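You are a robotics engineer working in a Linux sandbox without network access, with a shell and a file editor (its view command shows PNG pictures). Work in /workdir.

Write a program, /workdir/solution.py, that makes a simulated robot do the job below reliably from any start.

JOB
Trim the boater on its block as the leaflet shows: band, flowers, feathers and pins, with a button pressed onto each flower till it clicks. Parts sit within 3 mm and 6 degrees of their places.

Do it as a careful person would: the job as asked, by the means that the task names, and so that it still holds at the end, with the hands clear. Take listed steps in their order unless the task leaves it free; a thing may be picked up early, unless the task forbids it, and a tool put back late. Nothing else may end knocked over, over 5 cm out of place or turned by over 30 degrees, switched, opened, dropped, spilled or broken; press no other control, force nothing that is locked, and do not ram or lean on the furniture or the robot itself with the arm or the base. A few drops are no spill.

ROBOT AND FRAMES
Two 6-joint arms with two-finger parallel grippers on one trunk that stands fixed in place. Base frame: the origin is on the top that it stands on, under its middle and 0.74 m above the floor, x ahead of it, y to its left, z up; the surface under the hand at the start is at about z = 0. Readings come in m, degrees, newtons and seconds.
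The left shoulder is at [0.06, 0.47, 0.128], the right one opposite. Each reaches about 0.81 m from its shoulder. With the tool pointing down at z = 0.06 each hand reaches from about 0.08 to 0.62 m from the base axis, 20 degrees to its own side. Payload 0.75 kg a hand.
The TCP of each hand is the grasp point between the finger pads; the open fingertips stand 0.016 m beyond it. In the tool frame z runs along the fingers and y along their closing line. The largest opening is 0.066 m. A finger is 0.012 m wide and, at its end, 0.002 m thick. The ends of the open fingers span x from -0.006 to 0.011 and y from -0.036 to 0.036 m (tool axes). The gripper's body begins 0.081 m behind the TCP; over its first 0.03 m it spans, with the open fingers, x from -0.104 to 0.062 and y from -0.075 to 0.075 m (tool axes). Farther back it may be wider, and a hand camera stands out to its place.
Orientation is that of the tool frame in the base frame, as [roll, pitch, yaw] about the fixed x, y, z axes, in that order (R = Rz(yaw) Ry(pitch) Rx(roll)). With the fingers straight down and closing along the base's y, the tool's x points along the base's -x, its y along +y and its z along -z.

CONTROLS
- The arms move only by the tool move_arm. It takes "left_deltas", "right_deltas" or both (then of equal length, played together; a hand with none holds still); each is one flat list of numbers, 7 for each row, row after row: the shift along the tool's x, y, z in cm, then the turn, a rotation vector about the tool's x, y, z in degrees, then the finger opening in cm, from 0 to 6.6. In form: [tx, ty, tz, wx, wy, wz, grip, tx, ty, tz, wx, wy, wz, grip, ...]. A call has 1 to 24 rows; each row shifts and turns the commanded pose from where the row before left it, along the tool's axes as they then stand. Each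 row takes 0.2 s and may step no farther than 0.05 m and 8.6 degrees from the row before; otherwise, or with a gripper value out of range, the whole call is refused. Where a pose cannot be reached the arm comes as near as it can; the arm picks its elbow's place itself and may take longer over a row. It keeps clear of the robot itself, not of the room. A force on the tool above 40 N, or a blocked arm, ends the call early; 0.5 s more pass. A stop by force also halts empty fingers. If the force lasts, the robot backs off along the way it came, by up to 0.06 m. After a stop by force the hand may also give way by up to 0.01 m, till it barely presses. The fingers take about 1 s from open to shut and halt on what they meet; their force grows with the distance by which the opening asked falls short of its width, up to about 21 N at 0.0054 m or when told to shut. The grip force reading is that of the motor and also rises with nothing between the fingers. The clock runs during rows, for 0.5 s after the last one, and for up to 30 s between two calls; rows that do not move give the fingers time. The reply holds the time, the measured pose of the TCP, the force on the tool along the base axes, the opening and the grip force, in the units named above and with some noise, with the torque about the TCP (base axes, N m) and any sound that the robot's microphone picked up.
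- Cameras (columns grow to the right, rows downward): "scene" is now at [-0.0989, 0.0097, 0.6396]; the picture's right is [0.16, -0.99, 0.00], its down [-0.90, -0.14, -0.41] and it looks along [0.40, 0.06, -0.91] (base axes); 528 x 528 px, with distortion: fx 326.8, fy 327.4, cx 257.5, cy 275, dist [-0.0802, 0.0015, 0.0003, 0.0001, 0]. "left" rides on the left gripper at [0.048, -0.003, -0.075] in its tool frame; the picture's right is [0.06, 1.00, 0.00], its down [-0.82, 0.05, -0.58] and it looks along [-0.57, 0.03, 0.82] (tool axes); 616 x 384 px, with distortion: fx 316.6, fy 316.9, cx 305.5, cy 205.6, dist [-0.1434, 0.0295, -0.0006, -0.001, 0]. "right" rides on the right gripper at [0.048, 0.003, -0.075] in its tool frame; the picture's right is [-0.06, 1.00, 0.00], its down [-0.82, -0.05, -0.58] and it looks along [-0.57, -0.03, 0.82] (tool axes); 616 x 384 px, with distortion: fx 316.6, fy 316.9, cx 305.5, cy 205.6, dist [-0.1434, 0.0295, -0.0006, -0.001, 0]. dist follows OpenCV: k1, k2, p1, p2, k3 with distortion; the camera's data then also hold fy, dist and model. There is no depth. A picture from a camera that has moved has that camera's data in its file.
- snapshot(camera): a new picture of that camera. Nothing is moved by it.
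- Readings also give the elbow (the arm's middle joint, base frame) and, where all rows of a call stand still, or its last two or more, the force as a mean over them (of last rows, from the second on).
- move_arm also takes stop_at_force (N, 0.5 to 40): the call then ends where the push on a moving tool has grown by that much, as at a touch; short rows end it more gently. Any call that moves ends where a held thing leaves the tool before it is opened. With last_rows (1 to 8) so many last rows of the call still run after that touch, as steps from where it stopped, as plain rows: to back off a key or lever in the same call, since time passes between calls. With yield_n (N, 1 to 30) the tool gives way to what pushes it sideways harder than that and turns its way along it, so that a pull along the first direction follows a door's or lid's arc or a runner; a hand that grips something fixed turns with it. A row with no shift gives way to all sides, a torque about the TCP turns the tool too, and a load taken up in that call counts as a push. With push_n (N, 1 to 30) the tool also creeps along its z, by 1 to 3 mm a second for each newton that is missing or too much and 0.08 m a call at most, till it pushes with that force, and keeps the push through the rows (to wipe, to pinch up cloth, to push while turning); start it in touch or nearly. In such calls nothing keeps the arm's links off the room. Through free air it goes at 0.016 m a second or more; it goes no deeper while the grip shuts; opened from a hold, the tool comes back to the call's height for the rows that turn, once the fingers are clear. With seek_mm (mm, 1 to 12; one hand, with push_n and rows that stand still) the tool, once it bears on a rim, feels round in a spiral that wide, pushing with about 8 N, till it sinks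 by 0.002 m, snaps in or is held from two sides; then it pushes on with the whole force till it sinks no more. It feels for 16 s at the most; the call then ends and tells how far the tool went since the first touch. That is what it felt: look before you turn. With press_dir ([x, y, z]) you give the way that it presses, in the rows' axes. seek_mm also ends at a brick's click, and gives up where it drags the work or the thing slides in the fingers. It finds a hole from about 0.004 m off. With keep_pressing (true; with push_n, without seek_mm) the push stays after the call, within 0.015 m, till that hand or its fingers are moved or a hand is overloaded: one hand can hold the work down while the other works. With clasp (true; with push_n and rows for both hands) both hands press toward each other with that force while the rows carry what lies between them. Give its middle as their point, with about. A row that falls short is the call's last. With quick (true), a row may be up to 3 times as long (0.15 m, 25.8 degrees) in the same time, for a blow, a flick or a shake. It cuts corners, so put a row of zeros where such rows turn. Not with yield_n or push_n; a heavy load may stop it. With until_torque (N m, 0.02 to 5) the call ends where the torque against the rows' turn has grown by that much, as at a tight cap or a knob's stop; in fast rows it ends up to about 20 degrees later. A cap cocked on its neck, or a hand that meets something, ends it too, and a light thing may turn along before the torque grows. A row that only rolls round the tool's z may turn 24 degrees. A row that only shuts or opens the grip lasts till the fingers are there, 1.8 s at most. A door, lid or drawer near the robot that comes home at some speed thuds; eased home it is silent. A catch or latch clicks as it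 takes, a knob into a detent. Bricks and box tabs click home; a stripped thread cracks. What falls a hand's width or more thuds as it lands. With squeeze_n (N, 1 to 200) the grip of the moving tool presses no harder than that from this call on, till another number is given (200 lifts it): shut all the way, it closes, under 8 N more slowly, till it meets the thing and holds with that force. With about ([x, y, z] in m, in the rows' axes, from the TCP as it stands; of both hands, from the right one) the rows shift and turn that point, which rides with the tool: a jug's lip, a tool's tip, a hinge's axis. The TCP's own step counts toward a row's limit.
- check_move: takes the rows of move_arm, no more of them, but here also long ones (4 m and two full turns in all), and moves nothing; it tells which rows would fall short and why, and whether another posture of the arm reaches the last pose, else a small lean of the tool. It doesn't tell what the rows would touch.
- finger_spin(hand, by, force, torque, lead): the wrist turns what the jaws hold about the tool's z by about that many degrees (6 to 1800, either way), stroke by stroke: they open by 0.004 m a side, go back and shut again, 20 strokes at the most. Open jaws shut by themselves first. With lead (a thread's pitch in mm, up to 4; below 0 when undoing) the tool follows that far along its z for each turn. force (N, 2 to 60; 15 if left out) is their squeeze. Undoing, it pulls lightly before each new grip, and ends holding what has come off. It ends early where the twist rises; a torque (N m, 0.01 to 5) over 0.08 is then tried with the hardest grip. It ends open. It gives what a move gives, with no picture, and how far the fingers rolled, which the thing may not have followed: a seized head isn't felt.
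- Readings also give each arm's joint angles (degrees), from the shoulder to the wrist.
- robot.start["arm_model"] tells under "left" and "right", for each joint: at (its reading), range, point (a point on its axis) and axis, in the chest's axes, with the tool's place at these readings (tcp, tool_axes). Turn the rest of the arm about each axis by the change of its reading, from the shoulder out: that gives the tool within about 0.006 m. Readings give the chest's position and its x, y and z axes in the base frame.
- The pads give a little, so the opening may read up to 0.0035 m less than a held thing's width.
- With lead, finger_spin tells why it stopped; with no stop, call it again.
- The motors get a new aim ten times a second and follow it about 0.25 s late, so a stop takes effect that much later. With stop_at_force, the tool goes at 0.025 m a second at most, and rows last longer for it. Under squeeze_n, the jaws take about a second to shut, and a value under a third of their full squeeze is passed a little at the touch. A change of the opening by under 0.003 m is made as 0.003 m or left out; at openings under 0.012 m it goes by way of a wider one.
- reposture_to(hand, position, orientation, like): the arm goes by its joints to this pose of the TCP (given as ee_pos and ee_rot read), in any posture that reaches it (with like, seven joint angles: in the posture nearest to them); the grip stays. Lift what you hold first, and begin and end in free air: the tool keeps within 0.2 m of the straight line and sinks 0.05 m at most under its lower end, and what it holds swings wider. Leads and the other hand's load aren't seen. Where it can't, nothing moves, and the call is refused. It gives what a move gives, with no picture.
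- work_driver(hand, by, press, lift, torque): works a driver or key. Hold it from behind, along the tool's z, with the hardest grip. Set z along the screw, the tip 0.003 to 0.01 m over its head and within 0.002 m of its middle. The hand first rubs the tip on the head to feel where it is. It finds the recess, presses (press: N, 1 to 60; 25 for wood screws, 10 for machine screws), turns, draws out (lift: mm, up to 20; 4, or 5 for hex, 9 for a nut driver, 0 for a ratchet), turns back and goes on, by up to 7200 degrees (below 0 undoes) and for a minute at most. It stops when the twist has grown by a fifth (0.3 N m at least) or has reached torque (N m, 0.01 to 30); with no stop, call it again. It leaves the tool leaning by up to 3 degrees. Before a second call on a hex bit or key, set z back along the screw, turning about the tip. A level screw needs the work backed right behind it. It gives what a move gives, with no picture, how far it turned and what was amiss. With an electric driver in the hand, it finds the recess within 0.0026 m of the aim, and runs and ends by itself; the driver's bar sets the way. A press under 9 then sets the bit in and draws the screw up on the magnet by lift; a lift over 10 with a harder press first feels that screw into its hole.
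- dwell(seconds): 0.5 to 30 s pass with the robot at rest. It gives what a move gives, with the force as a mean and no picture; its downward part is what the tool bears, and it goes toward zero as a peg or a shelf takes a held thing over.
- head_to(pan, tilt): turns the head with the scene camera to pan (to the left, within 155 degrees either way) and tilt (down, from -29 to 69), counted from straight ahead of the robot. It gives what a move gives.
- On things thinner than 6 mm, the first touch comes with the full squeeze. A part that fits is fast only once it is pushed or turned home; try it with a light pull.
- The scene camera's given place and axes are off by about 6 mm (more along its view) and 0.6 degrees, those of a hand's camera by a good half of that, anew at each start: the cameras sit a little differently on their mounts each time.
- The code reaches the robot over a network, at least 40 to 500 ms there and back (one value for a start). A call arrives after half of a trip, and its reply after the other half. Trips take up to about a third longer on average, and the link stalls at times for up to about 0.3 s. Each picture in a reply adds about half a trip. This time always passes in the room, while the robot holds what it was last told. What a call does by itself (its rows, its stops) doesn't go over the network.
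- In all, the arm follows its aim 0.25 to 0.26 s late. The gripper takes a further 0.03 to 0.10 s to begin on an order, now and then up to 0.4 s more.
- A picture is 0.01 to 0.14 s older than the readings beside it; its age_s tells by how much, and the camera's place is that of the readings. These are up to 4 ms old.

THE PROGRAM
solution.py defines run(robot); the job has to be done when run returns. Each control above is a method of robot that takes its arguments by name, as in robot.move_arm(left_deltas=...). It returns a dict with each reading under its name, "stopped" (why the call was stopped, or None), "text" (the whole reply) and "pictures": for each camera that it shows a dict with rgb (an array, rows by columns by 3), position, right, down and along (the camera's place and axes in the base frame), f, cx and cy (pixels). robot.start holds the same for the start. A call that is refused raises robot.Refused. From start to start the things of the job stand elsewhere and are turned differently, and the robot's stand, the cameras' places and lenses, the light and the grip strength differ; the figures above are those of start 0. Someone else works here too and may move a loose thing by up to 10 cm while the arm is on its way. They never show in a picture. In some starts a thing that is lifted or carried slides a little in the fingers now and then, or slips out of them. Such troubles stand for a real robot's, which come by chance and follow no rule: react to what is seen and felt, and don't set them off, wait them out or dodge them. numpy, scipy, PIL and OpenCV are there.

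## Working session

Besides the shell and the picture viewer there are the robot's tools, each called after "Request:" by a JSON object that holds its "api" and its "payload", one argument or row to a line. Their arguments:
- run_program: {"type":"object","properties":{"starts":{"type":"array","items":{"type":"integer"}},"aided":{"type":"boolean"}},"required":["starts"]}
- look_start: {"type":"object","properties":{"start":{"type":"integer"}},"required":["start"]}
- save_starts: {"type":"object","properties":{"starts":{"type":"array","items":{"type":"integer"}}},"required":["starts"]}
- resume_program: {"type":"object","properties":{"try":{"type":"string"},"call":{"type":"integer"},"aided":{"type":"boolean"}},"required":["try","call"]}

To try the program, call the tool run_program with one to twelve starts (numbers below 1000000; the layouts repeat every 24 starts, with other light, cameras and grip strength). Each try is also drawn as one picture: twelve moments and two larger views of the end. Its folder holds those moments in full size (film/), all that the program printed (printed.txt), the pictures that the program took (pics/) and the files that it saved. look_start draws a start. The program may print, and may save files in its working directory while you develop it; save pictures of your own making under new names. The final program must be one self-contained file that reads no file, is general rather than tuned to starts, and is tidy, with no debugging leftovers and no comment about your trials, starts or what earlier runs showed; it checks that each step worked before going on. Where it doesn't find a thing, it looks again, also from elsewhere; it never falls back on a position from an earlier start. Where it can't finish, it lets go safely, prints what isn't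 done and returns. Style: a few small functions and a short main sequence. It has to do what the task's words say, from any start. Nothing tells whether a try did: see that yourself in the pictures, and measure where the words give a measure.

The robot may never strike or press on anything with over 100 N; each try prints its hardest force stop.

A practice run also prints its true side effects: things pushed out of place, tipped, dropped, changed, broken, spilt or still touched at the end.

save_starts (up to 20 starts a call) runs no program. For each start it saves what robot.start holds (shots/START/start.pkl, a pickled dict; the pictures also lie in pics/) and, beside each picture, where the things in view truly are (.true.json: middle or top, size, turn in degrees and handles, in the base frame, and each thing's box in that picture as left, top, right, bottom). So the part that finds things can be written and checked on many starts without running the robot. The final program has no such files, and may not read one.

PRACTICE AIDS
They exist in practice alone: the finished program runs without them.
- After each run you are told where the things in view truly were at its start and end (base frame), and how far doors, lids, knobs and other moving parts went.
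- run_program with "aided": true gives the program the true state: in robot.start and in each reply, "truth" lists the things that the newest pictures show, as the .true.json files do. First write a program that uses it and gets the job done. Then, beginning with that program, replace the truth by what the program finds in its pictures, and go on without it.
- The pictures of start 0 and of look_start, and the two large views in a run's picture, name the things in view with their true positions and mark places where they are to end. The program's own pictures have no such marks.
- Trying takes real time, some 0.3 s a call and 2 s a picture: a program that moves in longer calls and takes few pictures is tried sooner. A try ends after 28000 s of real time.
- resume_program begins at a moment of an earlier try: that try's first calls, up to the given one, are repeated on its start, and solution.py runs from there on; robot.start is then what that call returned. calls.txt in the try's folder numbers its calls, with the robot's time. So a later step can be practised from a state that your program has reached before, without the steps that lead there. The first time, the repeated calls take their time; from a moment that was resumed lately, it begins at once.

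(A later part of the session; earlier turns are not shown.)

```bash
cd /workdir && cat src/e_survey.py src/f_parts.py
```

```text
# ---------------------------------------------------------------- finding things

PITCH = 2.0
GROUND = np.stack(np.meshgrid(np.arange(-80, 680, PITCH), np.arange(-800, 800, PITCH), indexing='ij'), -1)
IN_REACH = (norm(abs(GROUND) - (60, 470), axis=-1) < 680) & (abs(GROUND[..., 1]) < 560)
# Hue (an angle in the plane of red and blue over green), its leeway and saturation, counted from the table's colour.
HUES = {'red': (-2, 20, 0.35), 'yellow': (-74, 30, 0.13), 'pink': (35, 30, 0.1), 'blue': (114, 22, 0.3),
        'green': (-117, 22, 0.15), 'purple': (56, 22, 0.25), 'gilt': (-62, 22, 0.3), 'straw': (-70, 35, 0.1),
        'wood': (-37, 22, 0.18)}


def stencils(inside, around, reach, yaws=(0,)):
    """For each yaw, two masks in the plan's grid, from conditions on x and y."""
    x, y = np.meshgrid(*[np.arange(-reach, reach + 1, PITCH)] * 2, indexing='ij')
    turned = {yaw: np.tensordot(turn('z', -yaw)[:2, :2], [x, y], 1) for yaw in yaws}
    return {yaw: [rule(*xy).astype(np.float32) for rule in (inside, around)] for yaw, xy in turned.items()}


def ring(a, b):
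    return lambda x, y: (a <= np.hypot(x, y)) & (np.hypot(x, y) <= b)


def frame(inner, outer):
    return lambda x, y: ((abs(x) >= inner[0]) | (abs(y) >= inner[1])) & (abs(x) <= outer[0]) & (abs(y) <= outer[1])


def standing(across, yaw):
    """The spread of a thing that stands on the table."""
    return across, across, 0.2, 0.1, 0.1, yaw


class Survey:
    """Searches one picture for the things on the table, by their colours in a plan view."""

    def __init__(self, cell, view):
        self.cell, self.view = cell, view
        logs = np.log(view.rgb + 12)
        self.tones = np.dstack([logs[..., 0] - logs[..., 1], logs[..., 2] - logs[..., 1], logs.mean(-1)])
        near = (abs(GROUND - (220, 0)) < (200, 420)).all(-1) & (self.plan(self.free(), 0) > 0.9)
        self.tones -= np.median(self.plan(self.tones, 0)[near], 0)

    def plan(self, image, height):
        pixels = self.view.project(np.pad(GROUND, ((0, 0), (0, 0), (0, 1)), constant_values=height))
        return cv2.remap(image.astype(np.float32), pixels.astype(np.float32), None, cv2.INTER_LINEAR)

    def free(self):
        """The pixels that show nothing which is already known, and are not bleached by the light."""
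        mask, back = (self.view.rgb.min(-1) < 235).astype(np.float32), inv(self.view.pose())
        clouds = [apply(back @ T, s.points) for T, pieces in self.cell.bodies(self.view.camera) for s in pieces]
        for cloud in [c[c[:, 2] > 10] for c in clouds if norm(c, axis=1).min() > 140] + list(self.view.covers):
            if len(cloud):
                cv2.fillConvexPoly(mask, cv2.convexHull(self.view.pixels(cloud).round().astype(np.int32)), 0)
        return mask

    def like(self, colour):
        hue, leeway, saturation = HUES[colour]
        off = wrap(np.degrees(np.arctan2(self.tones[..., 1], self.tones[..., 0])) - hue)
        return np.clip(2 * norm(self.tones[..., :2], axis=-1) / saturation - 1, 0, 1) * np.exp(-(off / leeway) ** 4)

    def share(self, image, points):
        pixels = self.view.project(points).astype(np.float32)
        found, shown = (cv2.remap(layer.astype(np.float32), pixels[None], None, cv2.INTER_LINEAR).sum()
                        for layer in (image, np.ones_like(image)))
        return found / max(shown, 1)

    def spot(self, image, height, masks, least, within=IN_REACH):
        """The pose on the table at which a stencil's inside stands out most from its surround, if it
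        does so by `least`. Up to half of it may be hidden."""
        free = self.plan(self.free(), height)
        image, best = self.plan(image, height) * free, None
        doubts = sum(norm(GROUND - point[:2], axis=-1) < 25 for point in self.cell.doubts)
        for yaw, pair in masks.items():
            inside, around = (cv2.filter2D(image, -1, mask, borderType=cv2.BORDER_CONSTANT)
                              / np.maximum(cv2.filter2D(free, -1, mask), mask.sum() / 2) for mask in pair)
            score = (inside - around - 0.25 * doubts) * within
            if score.max() > least:
                least, best = score.max(), shift(*GROUND.reshape(-1, 2)[score.argmax()]) @ turn('z', yaw)
        return best

    def settle(self, thing, guesses, sigma, least):
        if self.cell.match(self.view, thing, guesses, sigma, least) < least:
            thing.forget()

    def hat(self, thing):
        T = self.spot(self.like('straw'), BRIM_TOP, stencils(ring(0, 122), ring(138, 160), 160), 0.3)
        if T is not None:
            self.settle(thing, [T], standing(10, 3), 0.5)

    def easel(self, thing):
        """An easel close behind the hat: its white front edge first, then its outline along that line."""
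        def support(T):
            edges = outline(self.view, EASEL, inv(self.view.pose()) @ T)
            if not len(edges.points) or any(abs(T[1, 3] - y) < EASEL_WIDTH - 10 for y in taken):
                return -np.inf
            sides = (self.view.colours(self.view.pixels(edges.points)[None] + k * edges.normals) for k in (-2, 2))
            return np.clip(contrast(*sides, np.array(BRIGHT)) / 0.2 - 0.3, -0.7, 0.7).sum()

        taken = [t.pose()[1, 3] for t in self.cell.things.values() if t.shape is EASEL and t.located()]
        behind = abs(GROUND[..., 0] - self.cell['hat'].pose()[0, 3] - 140) < 70
        behind &= (abs(GROUND[..., 1:] - taken) > EASEL_WIDTH - 40).all(-1)
        brighter = cv2.filter2D(self.tones[..., 2], -1, np.array([[1], [1], [0], [-1], [-1]]) / 2)
        line = stencils(frame((0, 0), (2, 210)), frame((8, 210), (8, 230)), 230, np.arange(-6, 7, 1.5))
        T = self.spot(np.clip(brighter / 0.2, 0, 1), 2, line, 0.4, behind)
        if T is not None:
            ways = np.eye(4), shift(EASEL_DEPTH) @ turn('z', 180)
            T = max((T @ shift(0, y) @ way for y in range(-180, 181, 6) for way in ways), key=support)
            self.cell.match(self.view, thing, [T], standing(5, 1.5))

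    def holder(self, thing):
        oblong = stencils(frame((0, 0), (100, 30)), frame((110, 44), (124, 58)), 138, range(0, 180, 10))
        T = self.spot(self.like('wood'), HOLDER_TOP / 2, oblong, 0.55)
        if T is not None:
            def plumes(H):
                return sum(self.share(self.like(name.split()[0]), apply(H @ shift(x, 0, HOLDER_TOP), block(
                    (-12, 12), (3, 3), (45, 85), 4))) for name, x in HOLES.items() if 'feather' in name)
            self.settle(thing, [max(T, T @ turn('z', 180), key=plumes)], standing(5, 5), 0.4)

    def band(self, thing):
        dark = np.clip(-self.tones[..., 2] / 0.5 - 1, 0, 1)
        hoop = stencils(ring(72, 88), lambda x, y: ring(40, 60)(x, y) | ring(100, 110)(x, y), 110)
        T = self.spot(dark, BAND_TOP / 2, hoop, 0.25, IN_REACH & (self.plan(self.free(), 0) > 0.5))
        if T is not None:
            red = self.like('red')
            T = max((T @ turn('z', yaw) for yaw in range(0, 360, 5)),
                    key=lambda B: self.share(red, apply(B, block((88, 110), (-36, 36), (12, 24), 4))))
            self.settle(thing, [T @ turn('z', yaw) for yaw in (-8, 0, 8)], standing(5, 6), 0.4)

    def flower(self, thing):
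        T = self.spot(self.like(thing.name.split()[0]), 7, stencils(ring(0, 19), ring(27, 35), 36), 0.45)
        if T is not None:
            self.cell.match(self.view, thing, [T @ turn('z', yaw) for yaw in (0, 20, 40)], standing(3, 15))

    def button(self, thing):
        T = self.spot(self.like('gilt'), 7, stencils(ring(0, 8), ring(14, 20), 20), 0.55)
        if T is not None:
            thing.put(T, standing(4, 0.1))

    def room(self):
        """For each place in the plan, the distance to the nearest unknown thing."""
        strange = self.plan((norm(self.tones[..., :2], axis=-1) > 0.12) * self.free(), 12) > 0.5
        strange = cv2.morphologyEx(strange.astype(np.uint8), cv2.MORPH_OPEN, np.ones((7, 7)))
        return PITCH * cv2.distanceTransform(1 - strange, cv2.DIST_L2, 3)


def clutter_gaps(cell, points):
    """Distance from points to the unknown things on the table, which are taken to be low."""
    i, j = np.moveaxis(np.clip((points[..., :2] - GROUND[0, 0]) / PITCH, 0, np.subtract(cell.room.shape, 1)), -1, 0)
    return np.hypot(cell.room[i.astype(int), j.astype(int)], np.maximum(points[..., 2] - 25, 0))
# ---------------------------------------------------------------- parts and how to hold them

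# A grip is the tool's pose in the part's frame, where the part is `width` thick. Only a grip that
# `sets` is sure enough for putting the part in its place.
Grip = namedtuple('Grip', 'tool cost opening width squeeze sets', defaults=[200, True])
# A part looks the same after each `period` of yaw (0 if it is round). Its `tip` meets its place
# when it is still `entry` above it, and it may end `leeway` degrees off. `search` finds it on the table.
Kind = namedtuple('Kind', 'shape solids grips period tip entry leeway search')


def pinch(point, yaw, tilt=0, roll=0):
    return hand_pose(point, yaw, tilt, roll) @ inv(PADS)


def low_pinches(*jaws):
    """Grips on a flat thing, with the fingertips just off the ground. Those that lean most reach
    under the brim."""
    leans = (0, 0, 0), (15, 0, 0), (30, 0, 0), (42, 0, 0), (42, 0, 3), (15, 180, 0), (30, 180, 0)
    return [Grip(pinch((-short, 0, 1.5 + 7.8 * np.cos(np.radians(tilt - 40))), 0, tilt, roll),
                 (tilt / 30) ** 2 + roll / 180 + short / 2, *jaws) for tilt, roll, short in leans]


def wall_pinches(angle):
    """Grips on the band's wall, at that angle from its bow."""
    x, y = np.cos(np.radians(angle)), np.sin(np.radians(angle))
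    normal = np.degrees(np.arctan2(y / 72.8, x / 83))
    return [Grip(pinch((83 * x, 72.8 * y, 14), normal + way), 2, 26, 3, sets=False) for way in (90, -90)]


BAND_GRIPS = [Grip(pinch((-95, 0, 14), 0, tilt, roll), abs(tilt) / 12 + roll / 90, 64, 48, sets=not roll)
              for tilt in (-15, 0, 15, 30) for roll in (0, 180)]
BAND_GRIPS += [grip for angle in (50, 90, 130, 230, 270, 310) for grip in wall_pinches(angle)]
PIN_GRIPS = [Grip(pinch((0, 0, 33), 0, tilt), tilt / 30, 28, 14.5) for tilt in (0, 12, 25)]
VANE_GRIPS = [Grip(shift(0, 2.7, 68) @ turn('x', -4) @ pinch((0, 0, 0), yaw, tilt), 0, 24, 6.3, 10, False)
              for yaw in (0, 180) for tilt in (15, 30, 45, 55)]
FERRULE_GRIPS = [Grip(pinch((0, 0, 12), yaw, tilt), 0, 22, 10, 4)
                 for yaw in (-120, -90, -60, 45, 90, 105, 120) for tilt in (50, 60)]
KINDS = {
    'band': Kind(BAND, solids(drum(85, 75, 0, BAND_TOP), BOW, LUGS), BAND_GRIPS, 360, 0, CROWN_TOP - BRIM_TOP, 1.5,
                 Survey.band),
    'flower': Kind(FLOWER, solids(lathe((23, 0), (23, 5), (15, FLOWER_TOP))), low_pinches(54, 44.7, 3), 60, 0,
                   PEG_TOP - BRIM_TOP, 4, Survey.flower),
    'button': Kind(BUTTON, solids(*BUTTON[0].pieces), low_pinches(28, 18), 0, 0,
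                   PEG_TOP - BRIM_TOP - FLOWER_TOP, 20, Survey.button),
    'pin': Kind(PIN, solids(PEARL, lathe((4, 0), (3, 28)), SHAFT), PIN_GRIPS, 0, -SHAFT_LENGTH, SHAFT_LENGTH, 6, None),
    'feather': Kind(None, solids(FERRULE, np.vstack(VANE), SHAFT), VANE_GRIPS + FERRULE_GRIPS, 360, -SHAFT_LENGTH,
                    SHAFT_LENGTH, 3, None)}


class Part(Thing):
    """A thing that belongs at the pose `spot` on its `seat`."""

    def __init__(self, cell, name, seat, spot):
        self.kind = KINDS[name.split()[-1]]
        super().__init__(cell, name, self.kind.shape or PLUMES[name.split()[0]], self.kind.solids)
        self.seat, self.spot, self.grip, self.seen, self.troubles, self.settings = seat, spot, None, True, 0, 0
        self.turns = turn('z', np.arange(0, 360, self.kind.period or 30))

    def goal(self):
        return self.seat.pose() @ self.spot

    def holder(self):
        return self.carrier if isinstance(self.carrier, Arm) else None

    def look(self):
        """Felt and feathers are squashed by the fingers."""
        if self.holder() and self.grip.squeeze < 200:
            return squashed(self.shape, self.local()[1, :3], np.clip((self.carrier.width + 1) / self.grip.width, 0.6, 1))
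        return self.shape

    def spread(self, sigma):
        """A picture tells nothing of how a button is turned."""
        return sigma * np.where(np.arange(6) < 3, 1, 0.05 if self.kind is KINDS['button'] else 1)

    def sits(self):
        """Whether it is in its place, with a margin for what the cameras cannot tell."""
        if self.carrier is not self.seat:
            return False
        off = inv(self.goal()) @ self.pose()
        yaw = wrap(heading(off), self.kind.period) if self.kind.period else 0
        angle = np.hypot(yaw, np.degrees(np.arccos(min(off[2, 2], 1))))
        return norm(place(off)) < 2.8 and angle < self.kind.leeway + 0.5 * (self.settings - 1)


def leaflet(cell):
    """The things of the job, and its parts in the order of the leaflet's steps."""
    hat = Thing(cell, 'hat', hat_shape(PEGS.values()), HAT_SOLIDS)
    holder = Thing(cell, 'holder', HOLDER, solids(HOLDER_BLOCK))
    for number in range(3):
        Thing(cell, f'easel {number}', EASEL, EASEL_SOLIDS)
    band = Part(cell, 'band', hat, shift(0, 0, BRIM_TOP) @ turn('z', -90))
    flowers = [Part(cell, f'{colour} flower', hat, shift(*peg, BRIM_TOP) @ turn('z', 30)) for colour, peg in PEGS.items()]
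    buttons = [Part(cell, f'{colour} flower\'s button', hat, shift(*peg, BRIM_TOP + FLOWER_TOP + 1))
               for colour, peg in PEGS.items()]
    pins = [Part(cell, name, band, shift(*tube)) for name, tube in zip(('first pin', 'second pin'), PLAIN_TUBES)]
    feathers = [Part(cell, name, band, shift(*tube) @ turn('z', 90))
                for name, tube in zip(('green feather', 'purple feather'), BOW_TUBES[::-1])]
    for part in pins + feathers:
        part.put(shift(HOLES[part.name], 0, HOLDER_TOP), (1, 1, 0.3, 2, 2, 2), holder)
    return [band, *flowers, *buttons, *pins, *feathers]
```

```bash
cd /workdir && cat src/g_plan.py src/h_work.py
```

```text
# ---------------------------------------------------------------- choosing poses

STANDOFF, DETOUR, HOPELESS = 70, 5, 60
Choice = namedtuple('Choice', 'cost arm grip tool')


def strain(arm, poses, width, bodies):
    """What each of these tool poses costs an arm, for lack of reach or of room."""
    q = arm.aim(poses.reshape(-1, 4, 4))
    margin = joint_margin(q)
    cost, able = np.full(len(q), np.inf), margin > 2
    if able.any():
        hand, forearm = arm.points(q[able], width)
        scale = 1 + np.maximum(-hand_points(width)[:, 2], 0) / 50
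        table = hand[..., 2] + 8
        gaps = np.hstack([np.minimum(gaps_to(bodies, hand), table) / scale, (gaps_to(bodies, forearm) - 35) / 4])
        clutter = (clutter_gaps(arm.cell, hand) / scale).min(1)
        cost[able] = (np.maximum(25 - margin[able], 0) / 10) ** 2 + (np.maximum(5 - gaps.min(1), 0) / 1.8) ** 2
        cost[able] += np.maximum(6 - clutter, 0) + norm(q[able] - arm.q, axis=1) / 200
    return cost.reshape(poses.shape[:-2])


def access(arm, part, grip, tools, rise, *skip):
    """What it costs to hold a part at each of these tool poses, to come there and to leave. A part
    comes out of a seat by a `rise`, and off the table along the fingers."""
    bodies = arm.cell.bodies(*arm.cell.arms, part, *skip)
    back = [tools @ shift(0, 0, -way) for way in (0, 12, 30, STANDOFF)]
    up = [shift(0, 0, way) @ tools for way in (rise / 2, rise + 30) if rise]
    cost = strain(arm, np.array(back + up), grip.opening, bodies).max(0) + grip.cost
    if not rise:
        cloud = apply(np.array(back[1:3]) @ inv(grip.tool), part.cloud)
        cost += 2 * np.maximum(1 - gaps_to(bodies, cloud).min((0, 2)), 0)
    return cost


def ways_to_hold(part, T, rise, arms, grips, jitter=0):
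    """For each arm and grip, the best way to hold a part that has the pose T."""
    choices = []
    for arm in arms:
        for grip in grips:
            tools = part.turns @ grip.tool
            costs = access(arm, part, grip, T @ tools, rise) + jitter * np.random.rand(len(tools))
            choices.append(Choice(costs.min(), arm, grip, tools[costs.argmin()]))
    return choices


def cheapest(choices, what):
    best = min(choices, key=lambda choice: choice.cost, default=None)
    if best is None or best.cost > HOPELESS:
        raise Trouble(f'there is no way to {what}')
    return best


def ways_to_set(part):
    choices = ways_to_hold(part, part.goal(), part.kind.entry, part.cell.arms, part.kind.grips)
    return [choice if choice.grip.sets else choice._replace(cost=np.inf) for choice in choices]


def crowding(one, other):
    """What it costs to have both hands on a part, with these grips."""
    tools = np.array([other.tool @ shift(0, 0, -way) for way in (0, STANDOFF / 2, STANDOFF)])
    gap = gaps_to(hand_bodies(one.tool, one.opening), apply(tools, hand_points(other.opening))).min()
    return (max(25 - gap, 0) / 4) ** 2


def onward(part, settings):
    """For each arm and grip, the cost of getting the part to its place from there: at once, or
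    after it was taken anew. A part that can stand is set down for that, the others are handed over."""
    def anew(way, other):
        if part.kind.tip:
            return crowding(way.grip, other.grip) if other.arm is not way.arm else np.inf
        return 0

    able = [other for other in settings if other.cost < HOPELESS]
    return [min([way.cost] + [DETOUR + other.cost + anew(way, other) for other in able]) for way in settings]


def choose_grip(part, rest):
    rise = part.kind.entry if part.carrier else 0
    choices = ways_to_hold(part, part.pose(), rise, part.cell.arms, part.kind.grips, 2 * part.troubles)
    return cheapest([c._replace(cost=c.cost + more) for c, more in zip(choices, rest)], f'take the {part.name}')


def choose_relay(arm, part):
    """A free place on the table where this arm can leave a part for a better grip."""
    cell, yaws = part.cell, turn('z', np.arange(0, part.kind.period or 1, 60))
    spots = np.array([shift(*point) @ yaw for point in block((70, 400), (-210, 360), (0, 0), 30) for yaw in yaws])
    cloud = apply(spots, part.cloud)
    room = np.minimum(gaps_to(cell.bodies(*cell.arms, part), cloud), clutter_gaps(cell, cloud)).min(1)
    costs = norm(place(spots) - (130, 0, 0), axis=1) / 50 + (np.maximum(35 - room, 0) / 8) ** 2
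    best, choices = cheapest(ways_to_set(part), f'set the {part.name}'), []
    for k in np.argsort(costs)[:18]:
        leave, take = (ways_to_hold(part, spots[k], 0, [a], [g])[0] for a, g in ((arm, part.grip), best[1:3]))
        choices.append(leave._replace(cost=costs[k] + leave.cost + take.cost, tool=spots[k] @ leave.tool))
    return cheapest(choices, f'set the {part.name} down').tool @ inv(part.grip.tool)


def choose_meeting(giver, part):
    """Where to hold out a part, and the other hand's grip on it."""
    taker, bodies, choices = giver.other(), part.cell.bodies(*part.cell.arms, part), []
    places = np.array([shift(x, y, z) @ turn('z', yaw) for x in (150, 200, 250) for y in (-60, 0, 60)
                       for z in (130, 170) for yaw in range(0, 360, 15)])
    held = inv(part.local())
    giving = strain(giver, np.array([places @ held @ shift(0, 0, -way) for way in (0, STANDOFF)]), 24, bodies).max(0)
    for way in ways_to_set(part):
        if way.arm is taker and way.cost < HOPELESS:
            tools = np.array([way.grip.tool @ shift(0, 0, -back) for back in (0, STANDOFF)])
            costs = giving + strain(taker, places @ tools[:, None], way.grip.opening, bodies).max(0)
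            cost = costs.min() + way.cost + crowding(part.grip, way.grip)
            choices.append(Choice(cost, taker, way.grip, places[costs.argmin()]))
    return cheapest(choices, f'hand the {part.name} over')


def vantages(point, distance, yaws, tilts):
    """Tool poses whose camera sees a point past the fingertips."""
    ahead = np.array([48, 0, -75]) + distance * np.array([-0.34, 0, 0.94])
    return np.array([hand_pose(point, yaw, tilt) @ shift(*-ahead) for yaw in yaws for tilt in tilts])


def view_from(arms, point, distance, yaw=None, tilt=15):
    """Take a picture of a point with a hand camera, about from that side and with that lean."""
    cell, choices = arms[0].cell, []
    yaws, tilts = np.arange(-180, 180, 20), np.arange(0, 46, 15)
    poses = vantages(point, distance, yaws, tilts)
    wish = (abs(wrap(yaws - (yaws if yaw is None else yaw)))[:, None] / 20 + abs(tilts - tilt) / 15).ravel()
    for arm in arms:
        bodies = cell.bodies(*cell.arms)
        costs = wish + 5 * strain(arm, shift(0, 0, -20) @ poses, 66, bodies)
        choices.append(Choice(costs.min(), arm, None, poses[costs.argmin()]))
    _, arm, _, T = cheapest(choices, 'look there')
    arm.other().park()
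    arm.opening = 66
    arm.travel(T, 30)
    return arm.snapshot()
# ---------------------------------------------------------------- looking

IN_HAND = np.array([1.5, 0.5, 1.5, 2, 4, 2])      # spread of a part's pose about the pads
SLIDE = np.array([1.5, 0.2, 1.5, 0.7, 3, 0.7])    # what it may slide on the way
NUDGE = (0.7, 0.7, 0.1, 0.1, 0.1, 1)              # what a touch may move the hat and its band
LET_GO = (1, 1, 1, 2.5, 2.5, 3)


def survey(cell, view):
    """Search a view for whatever is not located. The head's view renews all that lies on the table."""
    search, hat, holder = Survey(cell, view), cell['hat'], cell['holder']
    loose = [t for t in cell.things.values() if isinstance(t, Part) and t.kind.search and not t.carrier]
    if view.camera is None:
        for thing in loose + [holder]:
            thing.forget()
        if not hat.located() or cell.see(view, hat) < 0.5:
            hat.forget()
    for thing, find in ((hat, search.hat), (holder, search.holder)):
        if not thing.located():
            find(thing)
    if hat.located():
        for easel in [t for t in cell.things.values() if t.shape is EASEL and cell.room is None]:
            search.easel(easel)
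        for part in loose:
            if not part.located():
                part.kind.search(search, part)
        if view.camera is None:
            cell.room = search.room()


def all_views(cell):
    """Views of the table: from the head, then from the hands, round the hat and farther out."""
    for pan in (0, 35, -35, 0):
        yield cell.snapshot(pan)
    for radius, tilt in ((130, 30), (280, 0)) if cell['hat'].located() else ():
        for angle in (180, 240, 290, 340, 120, 70, 20):
            point = place(cell['hat'].pose() @ turn('z', angle) @ shift(radius))
            try:
                yield view_from(cell.arms, point, 260, angle + 180, tilt)
            except Trouble:
                continue


def find(thing):
    for view in all_views(thing.cell):
        survey(thing.cell, view)
        if thing.located():
            thing.seen = True
            return
    raise Trouble(f'the {thing.name} is not to be seen')


def calibrate(arm):
    """Learn an arm's errors from its camera's views of its own fingertips and of the hat."""
    cell, hat, side = arm.cell, arm.cell['hat'], SIDE[arm.side]
    for yaw, tilt, distance in ((-50, 15, 300), (10, 10, 270), (-100, 30, 250)):
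        view = view_from([arm], place(hat.pose()) + (0, 0, 35), distance, yaw * side, tilt)
        covers, view.covers = view.covers, []
        fit(cell.belief, view, finger_shape(arm.width), arm.pose, 0.6)
        view.covers = covers
        cell.see(view, hat, 0.6)


def take_bearings(arm, part):
    """A picture, in which the hat and what is on it by a part are found; say how well they showed."""
    cell, view = arm.cell, arm.snapshot()
    hat = cell['hat']
    near = [t for t in cell.things.values() if t.carrier is hat and t is not part and (
        t is cell['band'] or norm(place(t.pose() - part.pose())[:2]) < 30)]
    return view, max(cell.see(view, thing, 0.55) for thing in [hat] + near)


def glance(arm, part, least=0.45):
    """Refine the belief with a picture of a part; say if it showed."""
    return arm.cell.see(take_bearings(arm, part)[0], part, least) >= least


def check_hold(arm, part):
    """See how a part sits in the fingers, as it may have slid; say if the hat showed too."""
    if not holds(arm, part.grip):
        raise Trouble(f'the {part.name} has slipped')
    view, bearings = take_bearings(arm, part)
    for scale, least in ((1, 0.7), (3, 0.45)):
        part.belief.loosen(part.name, scale * part.spread(SLIDE))
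        if arm.cell.see(view, part, least) >= least:
            break
    return bearings > 0.4


def first_look(arm, part):
    """Make sure of a part, and of what stands close by it, before reaching for it."""
    cell, view = arm.cell, arm.snapshot()
    cell.see(view, cell['hat'], 0.55)
    if part.carrier:
        cell.see(view, part.carrier, 0.55)
        share = cell.see(view, part)
    else:
        yaws = {360: (-12, -6, 0, 6, 12), 60: (0, 20, 40), 0: (0,)}[part.kind.period]
        share = cell.match(view, part, part.pose() @ turn('z', yaws), standing(5, 20 / len(yaws)))
    if share < 0.5:
        raise Gone(part)
    for other in cell.things.values():
        if isinstance(other, Part) and other is not part and other.located() and not other.carrier:
            if norm(place(other.pose() - part.pose())) < 90:
                cell.see(view, other, 0.6)


def inspect(part):
    """Have a close look at a part that was last seen near its place, from one side after another."""
    cell = part.cell
    inward = np.degrees(np.arctan2(*place(cell['hat'].pose() - part.pose())[1::-1]))
    for aside in (0, 50, -50):
        view = view_from(cell.arms, place(part.pose()), 190, inward + aside, 30)
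        for thing in {cell['hat'], part.carrier} - {None}:
            cell.see(view, thing, 0.55)
        part.seen = cell.see(view, part, 0.6) >= 0.6
        if part.seen:
            return
    raise Gone(part)


class Gone(Trouble):
    """A part is not where it was believed to be."""

    def __init__(self, part):
        super().__init__(f'the {part.name} is not where it was')
        part.cell.doubts.append(place(part.pose()))
        (part.carrier if part.carrier is part.cell['holder'] else part).forget()


# ---------------------------------------------------------------- handling

def holds(arm, grip):
    return 0.45 * grip.width < arm.width + 1 < grip.width + 5


def back_off(arm, way=STANDOFF):
    arm.line(arm.pose() @ shift(0, 0, -10), 4, rest=0, push=0)
    arm.line(arm.pose() @ shift(0, 0, 10 - way), 15)


def close_on(arm, part, grip, tool, pose=None):
    """From the standoff, bring the fingers round a part, or round another pose of it, and shut them."""
    def target(back=0):
        return (pose or part.pose)() @ tool @ shift(0, 0, -back)

    arm.line(target(24), 12)
    if not glance(arm, part, 0.35) and not pose:
        back_off(arm)
        raise Gone(part)
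    there = arm.descend(target(), within=0.8, along=target()[:3, 2]) < 4
    if there:
        arm.grip(0, squeeze_n=grip.squeeze)
    if not (there and holds(arm, grip)):
        arm.grip(grip.opening)
        back_off(arm)
        raise Trouble(f'the fingers missed the {part.name}')
    held = inv(arm.pose()) @ target() @ inv(grip.tool)
    held[1, 3] -= (held @ grip.tool @ PADS)[1, 3]
    part.grip = grip
    part.put(held, part.spread(IN_HAND), arm, PADS)


def pick(part):
    rest, seen = onward(part, ways_to_set(part)), None
    for _ in range(3):
        _, arm, grip, tool = choose_grip(part, rest)
        standoff = part.pose() @ tool @ shift(0, 0, -STANDOFF)
        if arm is seen and norm(to_step(inv(arm.pose()) @ standoff)) < 25:
            break
        arm.other().park()
        arm.opening = grip.opening
        arm.travel(standoff)
        first_look(arm, part)
        seen = arm
    arm.opening, seated = grip.opening, part.carrier
    close_on(arm, part, grip, tool)
    if seated:
        arm.line(shift(0, 0, part.kind.entry + 5) @ arm.pose(), 4, push=0)
        arm.line(shift(0, 0, 30) @ arm.pose())
    else:
        back_off(arm)
    check_hold(arm, part)


def lower(arm, part, goal, entry):
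    """Set a held part on goal(), where it slips into something for the last `entry` millimetres."""
    def tool(height):
        return shift(0, 0, height) @ goal() @ inv(part.local())

    def reach(height, within, stride=6):
        tip = apply(part.local(), [(0, 0, part.kind.tip)])[0]
        return arm.descend(tool(height), tip, within, 2 if height else 1.2, stride) < 4

    def feel():
        nudged(part.cell)
        check_hold(arm, part)
        return True

    arm.other().park()
    arm.travel(tool(entry + 35))
    if not check_hold(arm, part) and entry:
        find(part.cell['hat'])
        arm.travel(tool(entry + 35))
        check_hold(arm, part)
    for _ in range(4):
        reach(entry + 11, 2, 12)
        check_hold(arm, part)
        if reach(entry + 4, 0.5) and all(reach(height, 0.8) and feel() for height in (22, 6) if entry > 30):
            reach(0, 0.8)
        feel()
        if part.pose()[2, 3] - goal()[2, 3] < 4:
            return
        arm.line(shift(0, 0, max(tool(entry + 18)[2, 3] - arm.pose()[2, 3], 5)) @ arm.pose(), 4, push=0)
        feel()
    raise Trouble(f'the {part.name} does not go home')


def nudged(cell):
    for name in ('hat', 'band'):
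        cell.belief.loosen(name, NUDGE)


def let_go(arm, part, T, seat):
    """Open the hand on a part that should now have the pose T on its seat, and check it."""
    arm.grip(min(part.grip.opening, arm.width + 12))
    part.put(T, part.spread(LET_GO), seat)
    part.settings += seat is part.seat
    nudged(part.cell)
    back_off(arm, 60)
    part.seen = glance(arm, part)


def straighten(feather):
    """A feather may twist or lean in its tube when it is let go; a pinch at its vane sets it right."""
    _, arm, grip, tool = cheapest(ways_to_hold(feather, feather.goal(), 1, feather.cell.arms, VANE_GRIPS),
                                  f'straighten the {feather.name}')
    arm.other().park()
    arm.opening = grip.opening
    arm.travel(feather.goal() @ tool @ shift(0, 0, -STANDOFF))
    glance(arm, feather)
    close_on(arm, feather, grip, tool, feather.goal)
    let_go(arm, feather, feather.spot, feather.seat)


def hand_over(giver, part):
    _, taker, grip, meeting = choose_meeting(giver, part)
    giver.travel(meeting @ inv(part.local()))
    check_hold(giver, part)
    taker.opening = grip.opening
    taker.travel(part.pose() @ grip.tool @ shift(0, 0, -STANDOFF))
    if not glance(taker, part):
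        raise Trouble(f'the {taker.side} hand does not see the {part.name}')
    close_on(taker, part, grip, grip.tool)
    giver.grip(giver.width + 20)
    back_off(giver)


def deliver(part):
    """Put a held part in its place, or pass it on toward a better grip."""
    arm, settings = part.holder(), ways_to_set(part)
    way, least = next((way, least) for way, least in zip(settings, onward(part, settings))
                      if way.arm is arm and way.grip is part.grip)
    if way.cost <= min(least + 2, HOPELESS):
        spot = part.spot @ way.tool @ inv(part.grip.tool)
        lower(arm, part, lambda: part.seat.pose() @ spot, part.kind.entry)
        let_go(arm, part, spot, part.seat)
    elif part.kind.tip:
        hand_over(arm, part)
    else:
        spot = choose_relay(arm, part)
        lower(arm, part, lambda: spot, 0)
        let_go(arm, part, spot, None)


def press(button):
    """Bear down on a button with the shut fingertips, harder and harder, till it clicks."""
    cell, choices = button.cell, []
    tips = shift(3, 0, 16)
    tilts = np.repeat((0, 12, 24), 12)
    tools = np.array([hand_pose((0, 0, BUTTON_TOP), 30 * k, tilt) @ inv(tips) for k, tilt in enumerate(tilts)])
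    for arm in cell.arms:
        poses = np.array([shift(0, 0, height) @ button.goal() @ tools for height in (0, 40)])
        costs = strain(arm, poses, 0, cell.bodies(*cell.arms, button)).max(0) + tilts / 8
        choices.append(Choice(costs.min(), arm, None, tools[costs.argmin()]))
    _, arm, _, tool = cheapest(choices, f'press the {button.name}')
    arm.other().park()
    arm.opening = 0
    arm.travel(shift(0, 0, 30) @ button.goal() @ tool)
    arm.grip(0, squeeze_n=200)
    glance(arm, button)
    arm.descend(shift(0, 0, 3) @ button.goal() @ tool, place(tips))
    start, clicks = arm.aim(button.goal() @ tool), cell.clicks
    for force in range(10, 46, 5):
        arm.follow([start], push=force)
        if cell.clicks > clicks:
            break
    arm.line(shift(0, 0, 40) @ arm.pose(), 5, push=0)
    nudged(cell)
    if cell.clicks == clicks:
        raise Trouble(f'the {button.name} did not click')


# ---------------------------------------------------------------- the job

def recover(cell):
    """After a trouble: note what the hands have lost and get them clear."""
    for arm in cell.arms:
        part = arm.load()
        if part:
            arm.grip(0)
        if part and not holds(arm, part.grip):
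            over_its_place = norm(place(part.pose() - part.goal())[:2]) < 10
            part.put(part.spot, part.spread(LET_GO), part.seat) if over_its_place else part.forget()
            part.seen = not over_its_place
        if arm.pose()[2, 3] < 130:
            arm.line(shift(0, 0, 40) @ arm.pose(), 5, push=0)


def next_step(part, clicked):
    """What brings a part nearer to being attached, or None if it is."""
    if not part.cell['hat'].located():
        return lambda part: find(part.cell['hat'])
    if part.holder():
        return deliver
    if clicked:
        return None
    if not part.located():
        return find
    if not part.seen:
        return inspect
    if part.kind is KINDS['feather'] and part.carrier is part.seat and (part.grip.sets or not part.sits()):
        return straighten
    if not part.sits():
        return pick
    return press if part.kind is KINDS['button'] else None


def attach(part):
    """Bring a part to its place from wherever it is; say whether that worked."""
    clicks, failed = part.cell.clicks, False
    for _ in range(40):
        try:
            if failed:
                recover(part.cell)
            step, failed = next_step(part, part.kind is KINDS['button'] and part.cell.clicks > clicks), False
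            if step is None:
                return True
            step(part)
        except (Trouble, part.cell.robot.Refused) as trouble:
            print(f'{trouble}; trying again')
            part.troubles, failed = part.troubles + 1, True
            if part.troubles > 7:
                break
    return False


def run(robot):
    cell = Cell(robot)
    parts = leaflet(cell)
    find(cell['hat'])
    for arm in cell.arms[::-1]:
        calibrate(arm)
    survey(cell, cell.snapshot())
    while parts and attach(parts[0]):
        parts.pop(0)
    for arm in cell.arms:
        arm.park()
    print('Not done: ' + ', '.join(part.name for part in parts) if parts else 'The boater is trimmed.')
```

```bash
cd /workdir && cat dev/hook.py dev/mk.sh dev/m1.py dev/sub.py dev/t4.py dev/t6.py; ls tries 2>/dev/null | tail; ls
```

```text
# ======== development hooks
import pickle, os, sys, time as _time, traceback
np.set_printoptions(precision=1, suppress=True, linewidth=200)
LOG=[];SHOTS=[];SPY=None;CELL=None
def say(*a): LOG.append('[%d] '%SPY.n+' '.join(str(x) for x in a))
_print=print
def print(*a): say('PRINT',*a);_print('[%d]'%SPY.n,*a)
class Spy:
    def __init__(s, robot): s.r=robot; s.start=robot.start; s.Refused=robot.Refused; s.log=[]; s.n=0; s.hat=None; s.truth=robot.start.get('truth'); s.last=robot.start
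    def __getattr__(s, name):
        f=getattr(s.r,name)
        def call(**kw):
            out=f(**kw); s.n+=1
            if out.get('truth'):
                s.truth=out['truth'];s.hat=([t for t in s.truth if 'boater' in t['name']] or [s.hat])[0]
                if s.hat and s.hat not in s.truth: s.truth=s.truth+[s.hat]
            if 'time' in out: s.last=out
            s.log.append((s.n,name,kw,{k:v for k,v in out.items() if k not in ('pictures','text')}))
            extra=[l for l in out['text'].split('\n') if not l.startswith(('time','left','right','chest','head','taken','truth','stops so far'))]+[k+': '+str(v) for k,v in out.items() if 'out of reach' in k]
            if out.get('stopped') or (extra and name!='check_move' and name!='snapshot'): say('  !!',name,(out.get('stopped') or '')[:90] or ' | '.join(extra)[:200])
            return out
        return call
def true(t):
    key={'hat':'boater'}.get(t.name,t.name.replace(' flower',' felt') if t.name.endswith('flower') else t.name if 'feather' in t.name else t.name.split()[-1])
    c=[x for x in SPY.truth or [] if (key in x['name'] if key!='pin' else 'hat pin' in x['name'])]
    if t.located(): c.sort(key=lambda x:norm(np.array(x['centre'])*1e3-place(t.pose())))
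    return (np.array(c[0]['centre'])*1e3,c[0]['yaw'],c[0]['tilt']) if c else ()
def where(t):
    if not t.located(): return t.name+' ?'
    T=t.pose();return '%s %s yaw %.1f tilt %.1f'%(t.name,place(T),heading(T),np.degrees(np.arccos(min(T[2,2],1))))+(' TRUE %s %s %s'%true(t) if true(t) else '')
def shot(v):
    SHOTS.append(dict(n=SPY.n,side=v.camera.side if v.camera else 'scene',view=v,fits=[],cam=v.pose(),covers=v.covers));v.shot=SHOTS[-1];return v
def wrap_(owner,name,after):
    f=getattr(owner,name) if owner else globals().get(name)
    if f is None: return
    def g(*a,**k):
        out=f(*a,**k);after(out,*a,**k);return out
    setattr(owner,name,g) if owner else globals().__setitem__(name,g)
wrap_(Arm,'snapshot',lambda v,*a:shot(v));wrap_(Cell,'head_view',lambda v,*a:shot(v))
def _cell(out,c,r):
    global CELL;CELL=c
wrap_(Cell,'__init__',_cell)
_fit=fit
def fit(belief,view,shape,pose,least=0.5,hidden=None):
    T0=inv(view.pose())@pose(); s=_fit(belief,view,shape,pose,least,hidden)
    if hasattr(view,'shot') and least<2:
        view.shot['fits'].append(dict(shape=[tuple(l) for l in shape],before=T0,after=inv(view.pose())@pose(),share=s,least=least,world=pose())); view.shot['cam']=view.pose()
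    return s
def fits():
    return ' '.join('%.2f(%.1f)'%(f['share'],norm(place(f['after']-f['before']))) for f in SHOTS[-1]['fits'])
gi=lambda p,g:[k for k,x in enumerate(p.kind.grips) if x is g][0]
wrap_(None,'survey',lambda o,c,v:say('survey',*[t.name.split()[0][:3]+t.name.split()[-1][0]+('(%d,%d)'%tuple(t.pose()[:2,3]) if t.located() else '?') for t in c.things.values() if not t.carrier]))
wrap_(None,'calibrate',lambda o,a:say('calibrated',a.side,[' '.join('%.2f'%f['share'] for f in s['fits']) for s in SHOTS[-3:]],a.belief[a.side]))
wrap_(None,'glance',lambda o,a,p,*r:say('   glance',a.side[0],fits(),where(p)))
wrap_(None,'check_hold',lambda o,a,p:say('   hold',a.side[0],fits(),where(p),'| in hand',to_step(p.grip.tool@p.local()),'w%.1f'%a.width))
wrap_(None,'inspect',lambda o,p:say('   inspect',fits(),where(p)))
wrap_(None,'first_look',lambda o,a,p:say('   first',a.side[0],fits(),where(p)))
wrap_(None,'choose_grip',lambda o,p,r:say('GRIP',p.name,o.arm.side,gi(p,o.grip),'%.1f'%o.cost))
wrap_(None,'choose_meeting',lambda o,a,p:say(' meeting',gi(p,o.grip),'%.1f'%o.cost,place(o.tool),heading(o.tool)))
wrap_(None,'choose_relay',lambda o,a,p:say(' relay',place(o)))
wrap_(None,'close_on',lambda o,a,p,*r:say(' closed %.1f'%a.width,to_step(p.grip.tool@p.local())))
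wrap_(Arm,'descend',lambda o,a,T,*r,**k:say('   descend left %.1f'%o,to_step(inv(T)@a.pose()),SPY.last[a.side+'_wrist_force']))
wrap_(None,'let_go',lambda o,a,p,*r:say(' let go',to_step(inv(p.goal())@p.pose()) if p.carrier else '','hat',*true(CELL['hat']),'band',*true(CELL['band'])))
wrap_(None,'press',lambda o,p:say(' pressed'))
def judge():
    hat=true(CELL['hat'])
    if not hat: return
    H=shift(*hat[0][:2])@turn('z',hat[1]+90);out=['hat yaw %d'%(hat[1]+90)]
    MID={'band':(3.5,0,13),'flower':(0,0,5.5),'button':(0,0,7),'pin':(0,0,10.3),'feather':(0,1,41.5)}
    for p in CELL.things.values():
        if isinstance(p,Part) and p.grip and true(p):
            G=H@(p.spot if p.seat is CELL['hat'] else CELL['band'].spot@p.spot);c,yaw,tilt=true(p)
            d=c-apply(G,[MID[p.name.split()[-1]]])[0];y=wrap(yaw-heading(G),p.kind.period) if p.kind.period else 0
            out.append('%s%s %.0f,%.0f,%.0f y%.0f t%d%s'%(p.name[0],p.name.split()[-1][:2],*d,y,tilt,' BAD' if norm(d)>3 or np.hypot(y,tilt)>6 else ''))
    print(' | '.join(out))
_run=run
def run(robot):
    global SPY;SPY=spy=Spy(robot);t0=_time.process_time()
    try:
        _run(spy)
        if spy.truth: CELL.snapshot();judge()
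    except Exception: print(traceback.format_exc()[-1200:])
    print('calls',spy.n,'pictures',len(SHOTS),'time',spy.last['time'],'cpu %.0f'%(_time.process_time()-t0))
    for s in SHOTS:
        v=s.pop('view'); s.update(focus=v.focus,middle=v.middle,dist=v.dist,jpg=cv2.imencode('.jpg',v.rgb.astype(np.uint8),[1,97,cv2.IMWRITE_JPEG_SAMPLING_FACTOR,cv2.IMWRITE_JPEG_SAMPLING_FACTOR_444])[1])
    pickle.dump(dict(log=spy.log,shots=SHOTS,start={k:v for k,v in robot.start.items() if k!='pictures'}),open('dump.pk','wb'));open('log.txt','w').write('\n'.join(LOG)+'\n')
#!/bin/bash
# development build; "final" leaves the hooks out
cd /workdir
python3 - "$@" <<'P'
import glob,sys
text='\n\n\n'.join(open(f).read().strip('\n') for f in sorted(glob.glob('src/[a-z]_*.py')))+'\n'
for extra in sys.argv[1:]:
    if extra!='final': text+='\n'+open(extra).read()
if 'final' not in sys.argv: text+=open('dev/hook.py').read()
open('solution.py','w').write(text)
P

# band, pins and feathers only, with extra views of the feathers
_leaflet=leaflet
def leaflet(cell): return [p for p in _leaflet(cell) if 'flower' not in p.name]
_attach=attach
def attach(part):
    ok=_attach(part)
    if ok and 'purple' in part.name:
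        for yaw in (20,50,90,130,160):
            try:
                v=view_from(part.cell.arms,place(part.pose())+(-19,0,50),170,yaw,45)
                for n in ('hat','band','green feather','purple feather'): part.cell.see(v,part.cell[n])
                say('extra',fits(),where(part.cell['green feather']),where(part))
            except Trouble: pass
    return ok
def sub(f,*pairs):
    f='/workdir/'+(f if '/' in f else 'src/'+f+'.py');s=open(f).read()
    for a,b in zip(pairs[::2],pairs[1::2]):
        assert s.count(a)==1,(f,a,s.count(a));s=s.replace(a,b)
    open(f,'w').write(s)
def between(f,a,b,new):
    f='/workdir/'+(f if '/' in f else 'src/'+f+'.py');s=open(f).read();assert s.count(a)==1,a;i=s.index(a);j=s.index(b,i) if b else len(s)
    open(f,'w').write(s[:i]+new+s[j:])
exec(open('/workdir/dev/lib.py').read())
def rundir(a): return sorted(glob.glob(f'/workdir/runs/*{a}'))[-1]
def getdump(run): return pickle.load(open(run+'/dump.pk','rb'))
def shot_view(s):
    pic=dict(rgb=cv2.imdecode(s['jpg'],1),f=s['focus'][0],fy=s['focus'][1],cx=s['middle'][0],cy=s['middle'][1],dist=s['dist'])
    return View(s['side'],pic,lambda:s['cam'],s['covers'])
def shots(run,ns,out='pics/a.png',cols=3,crop=None,k=1,marks=True):
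    D=getdump(run);ims=[]
    for s in D['shots']:
        if s['n'] not in ns: continue
        v=shot_view(s);im=big(v,k)
        for f in s['fits'] if marks else []: overlay(im,v,[Layer(*l) for l in f['shape']],v.pose()@f['after'],k,.8)
        if crop: im=im[crop[1]*k:crop[3]*k,crop[0]*k:crop[2]*k].copy()
        cv2.putText(im,str(s['n'])+' '+' '.join('%.2f'%f['share'] for f in s['fits']),(3,14),0,.5,(0,255,255),1);ims.append(im)
    mont(ims,out,cols)
if __name__=='__main__':
    run=rundir(sys.argv[1]);ns=[int(x) for x in sys.argv[2].split(',')]
    shots(run,ns,cols=int(sys.argv[3]) if len(sys.argv)>3 else 3,crop=eval(sys.argv[4]) if len(sys.argv)>4 else None,k=int(sys.argv[5]) if len(sys.argv)>5 else 1,marks=len(sys.argv)<7)
# when did things truly move (by more than 3 mm or 2 degrees)?
exec(open('/workdir/dev/t4.py').read().split("if __name__")[0])
D=getdump(rundir(sys.argv[1]));last={}
for n,name,kw,r in D['log']:
    if not int(sys.argv[2])<=n<=int(sys.argv[3]): continue
    now={}
    for t in r.get('truth') or []:
        if any(k in t['name'] for k in sys.argv[4:]): now.setdefault(t['name'],[]).append(np.r_[np.array(t['centre'])*1e3,t['yaw'],t['tilt']])
        for x in v:
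            if not any(abs(x-o).max()<1.5 for o in last.get(k,[])): print(n,name,k,x);last[k]=(last.get(k,[])+[x])[-6:]
dev
pics
runs
shots
solution.py
src
start0
```

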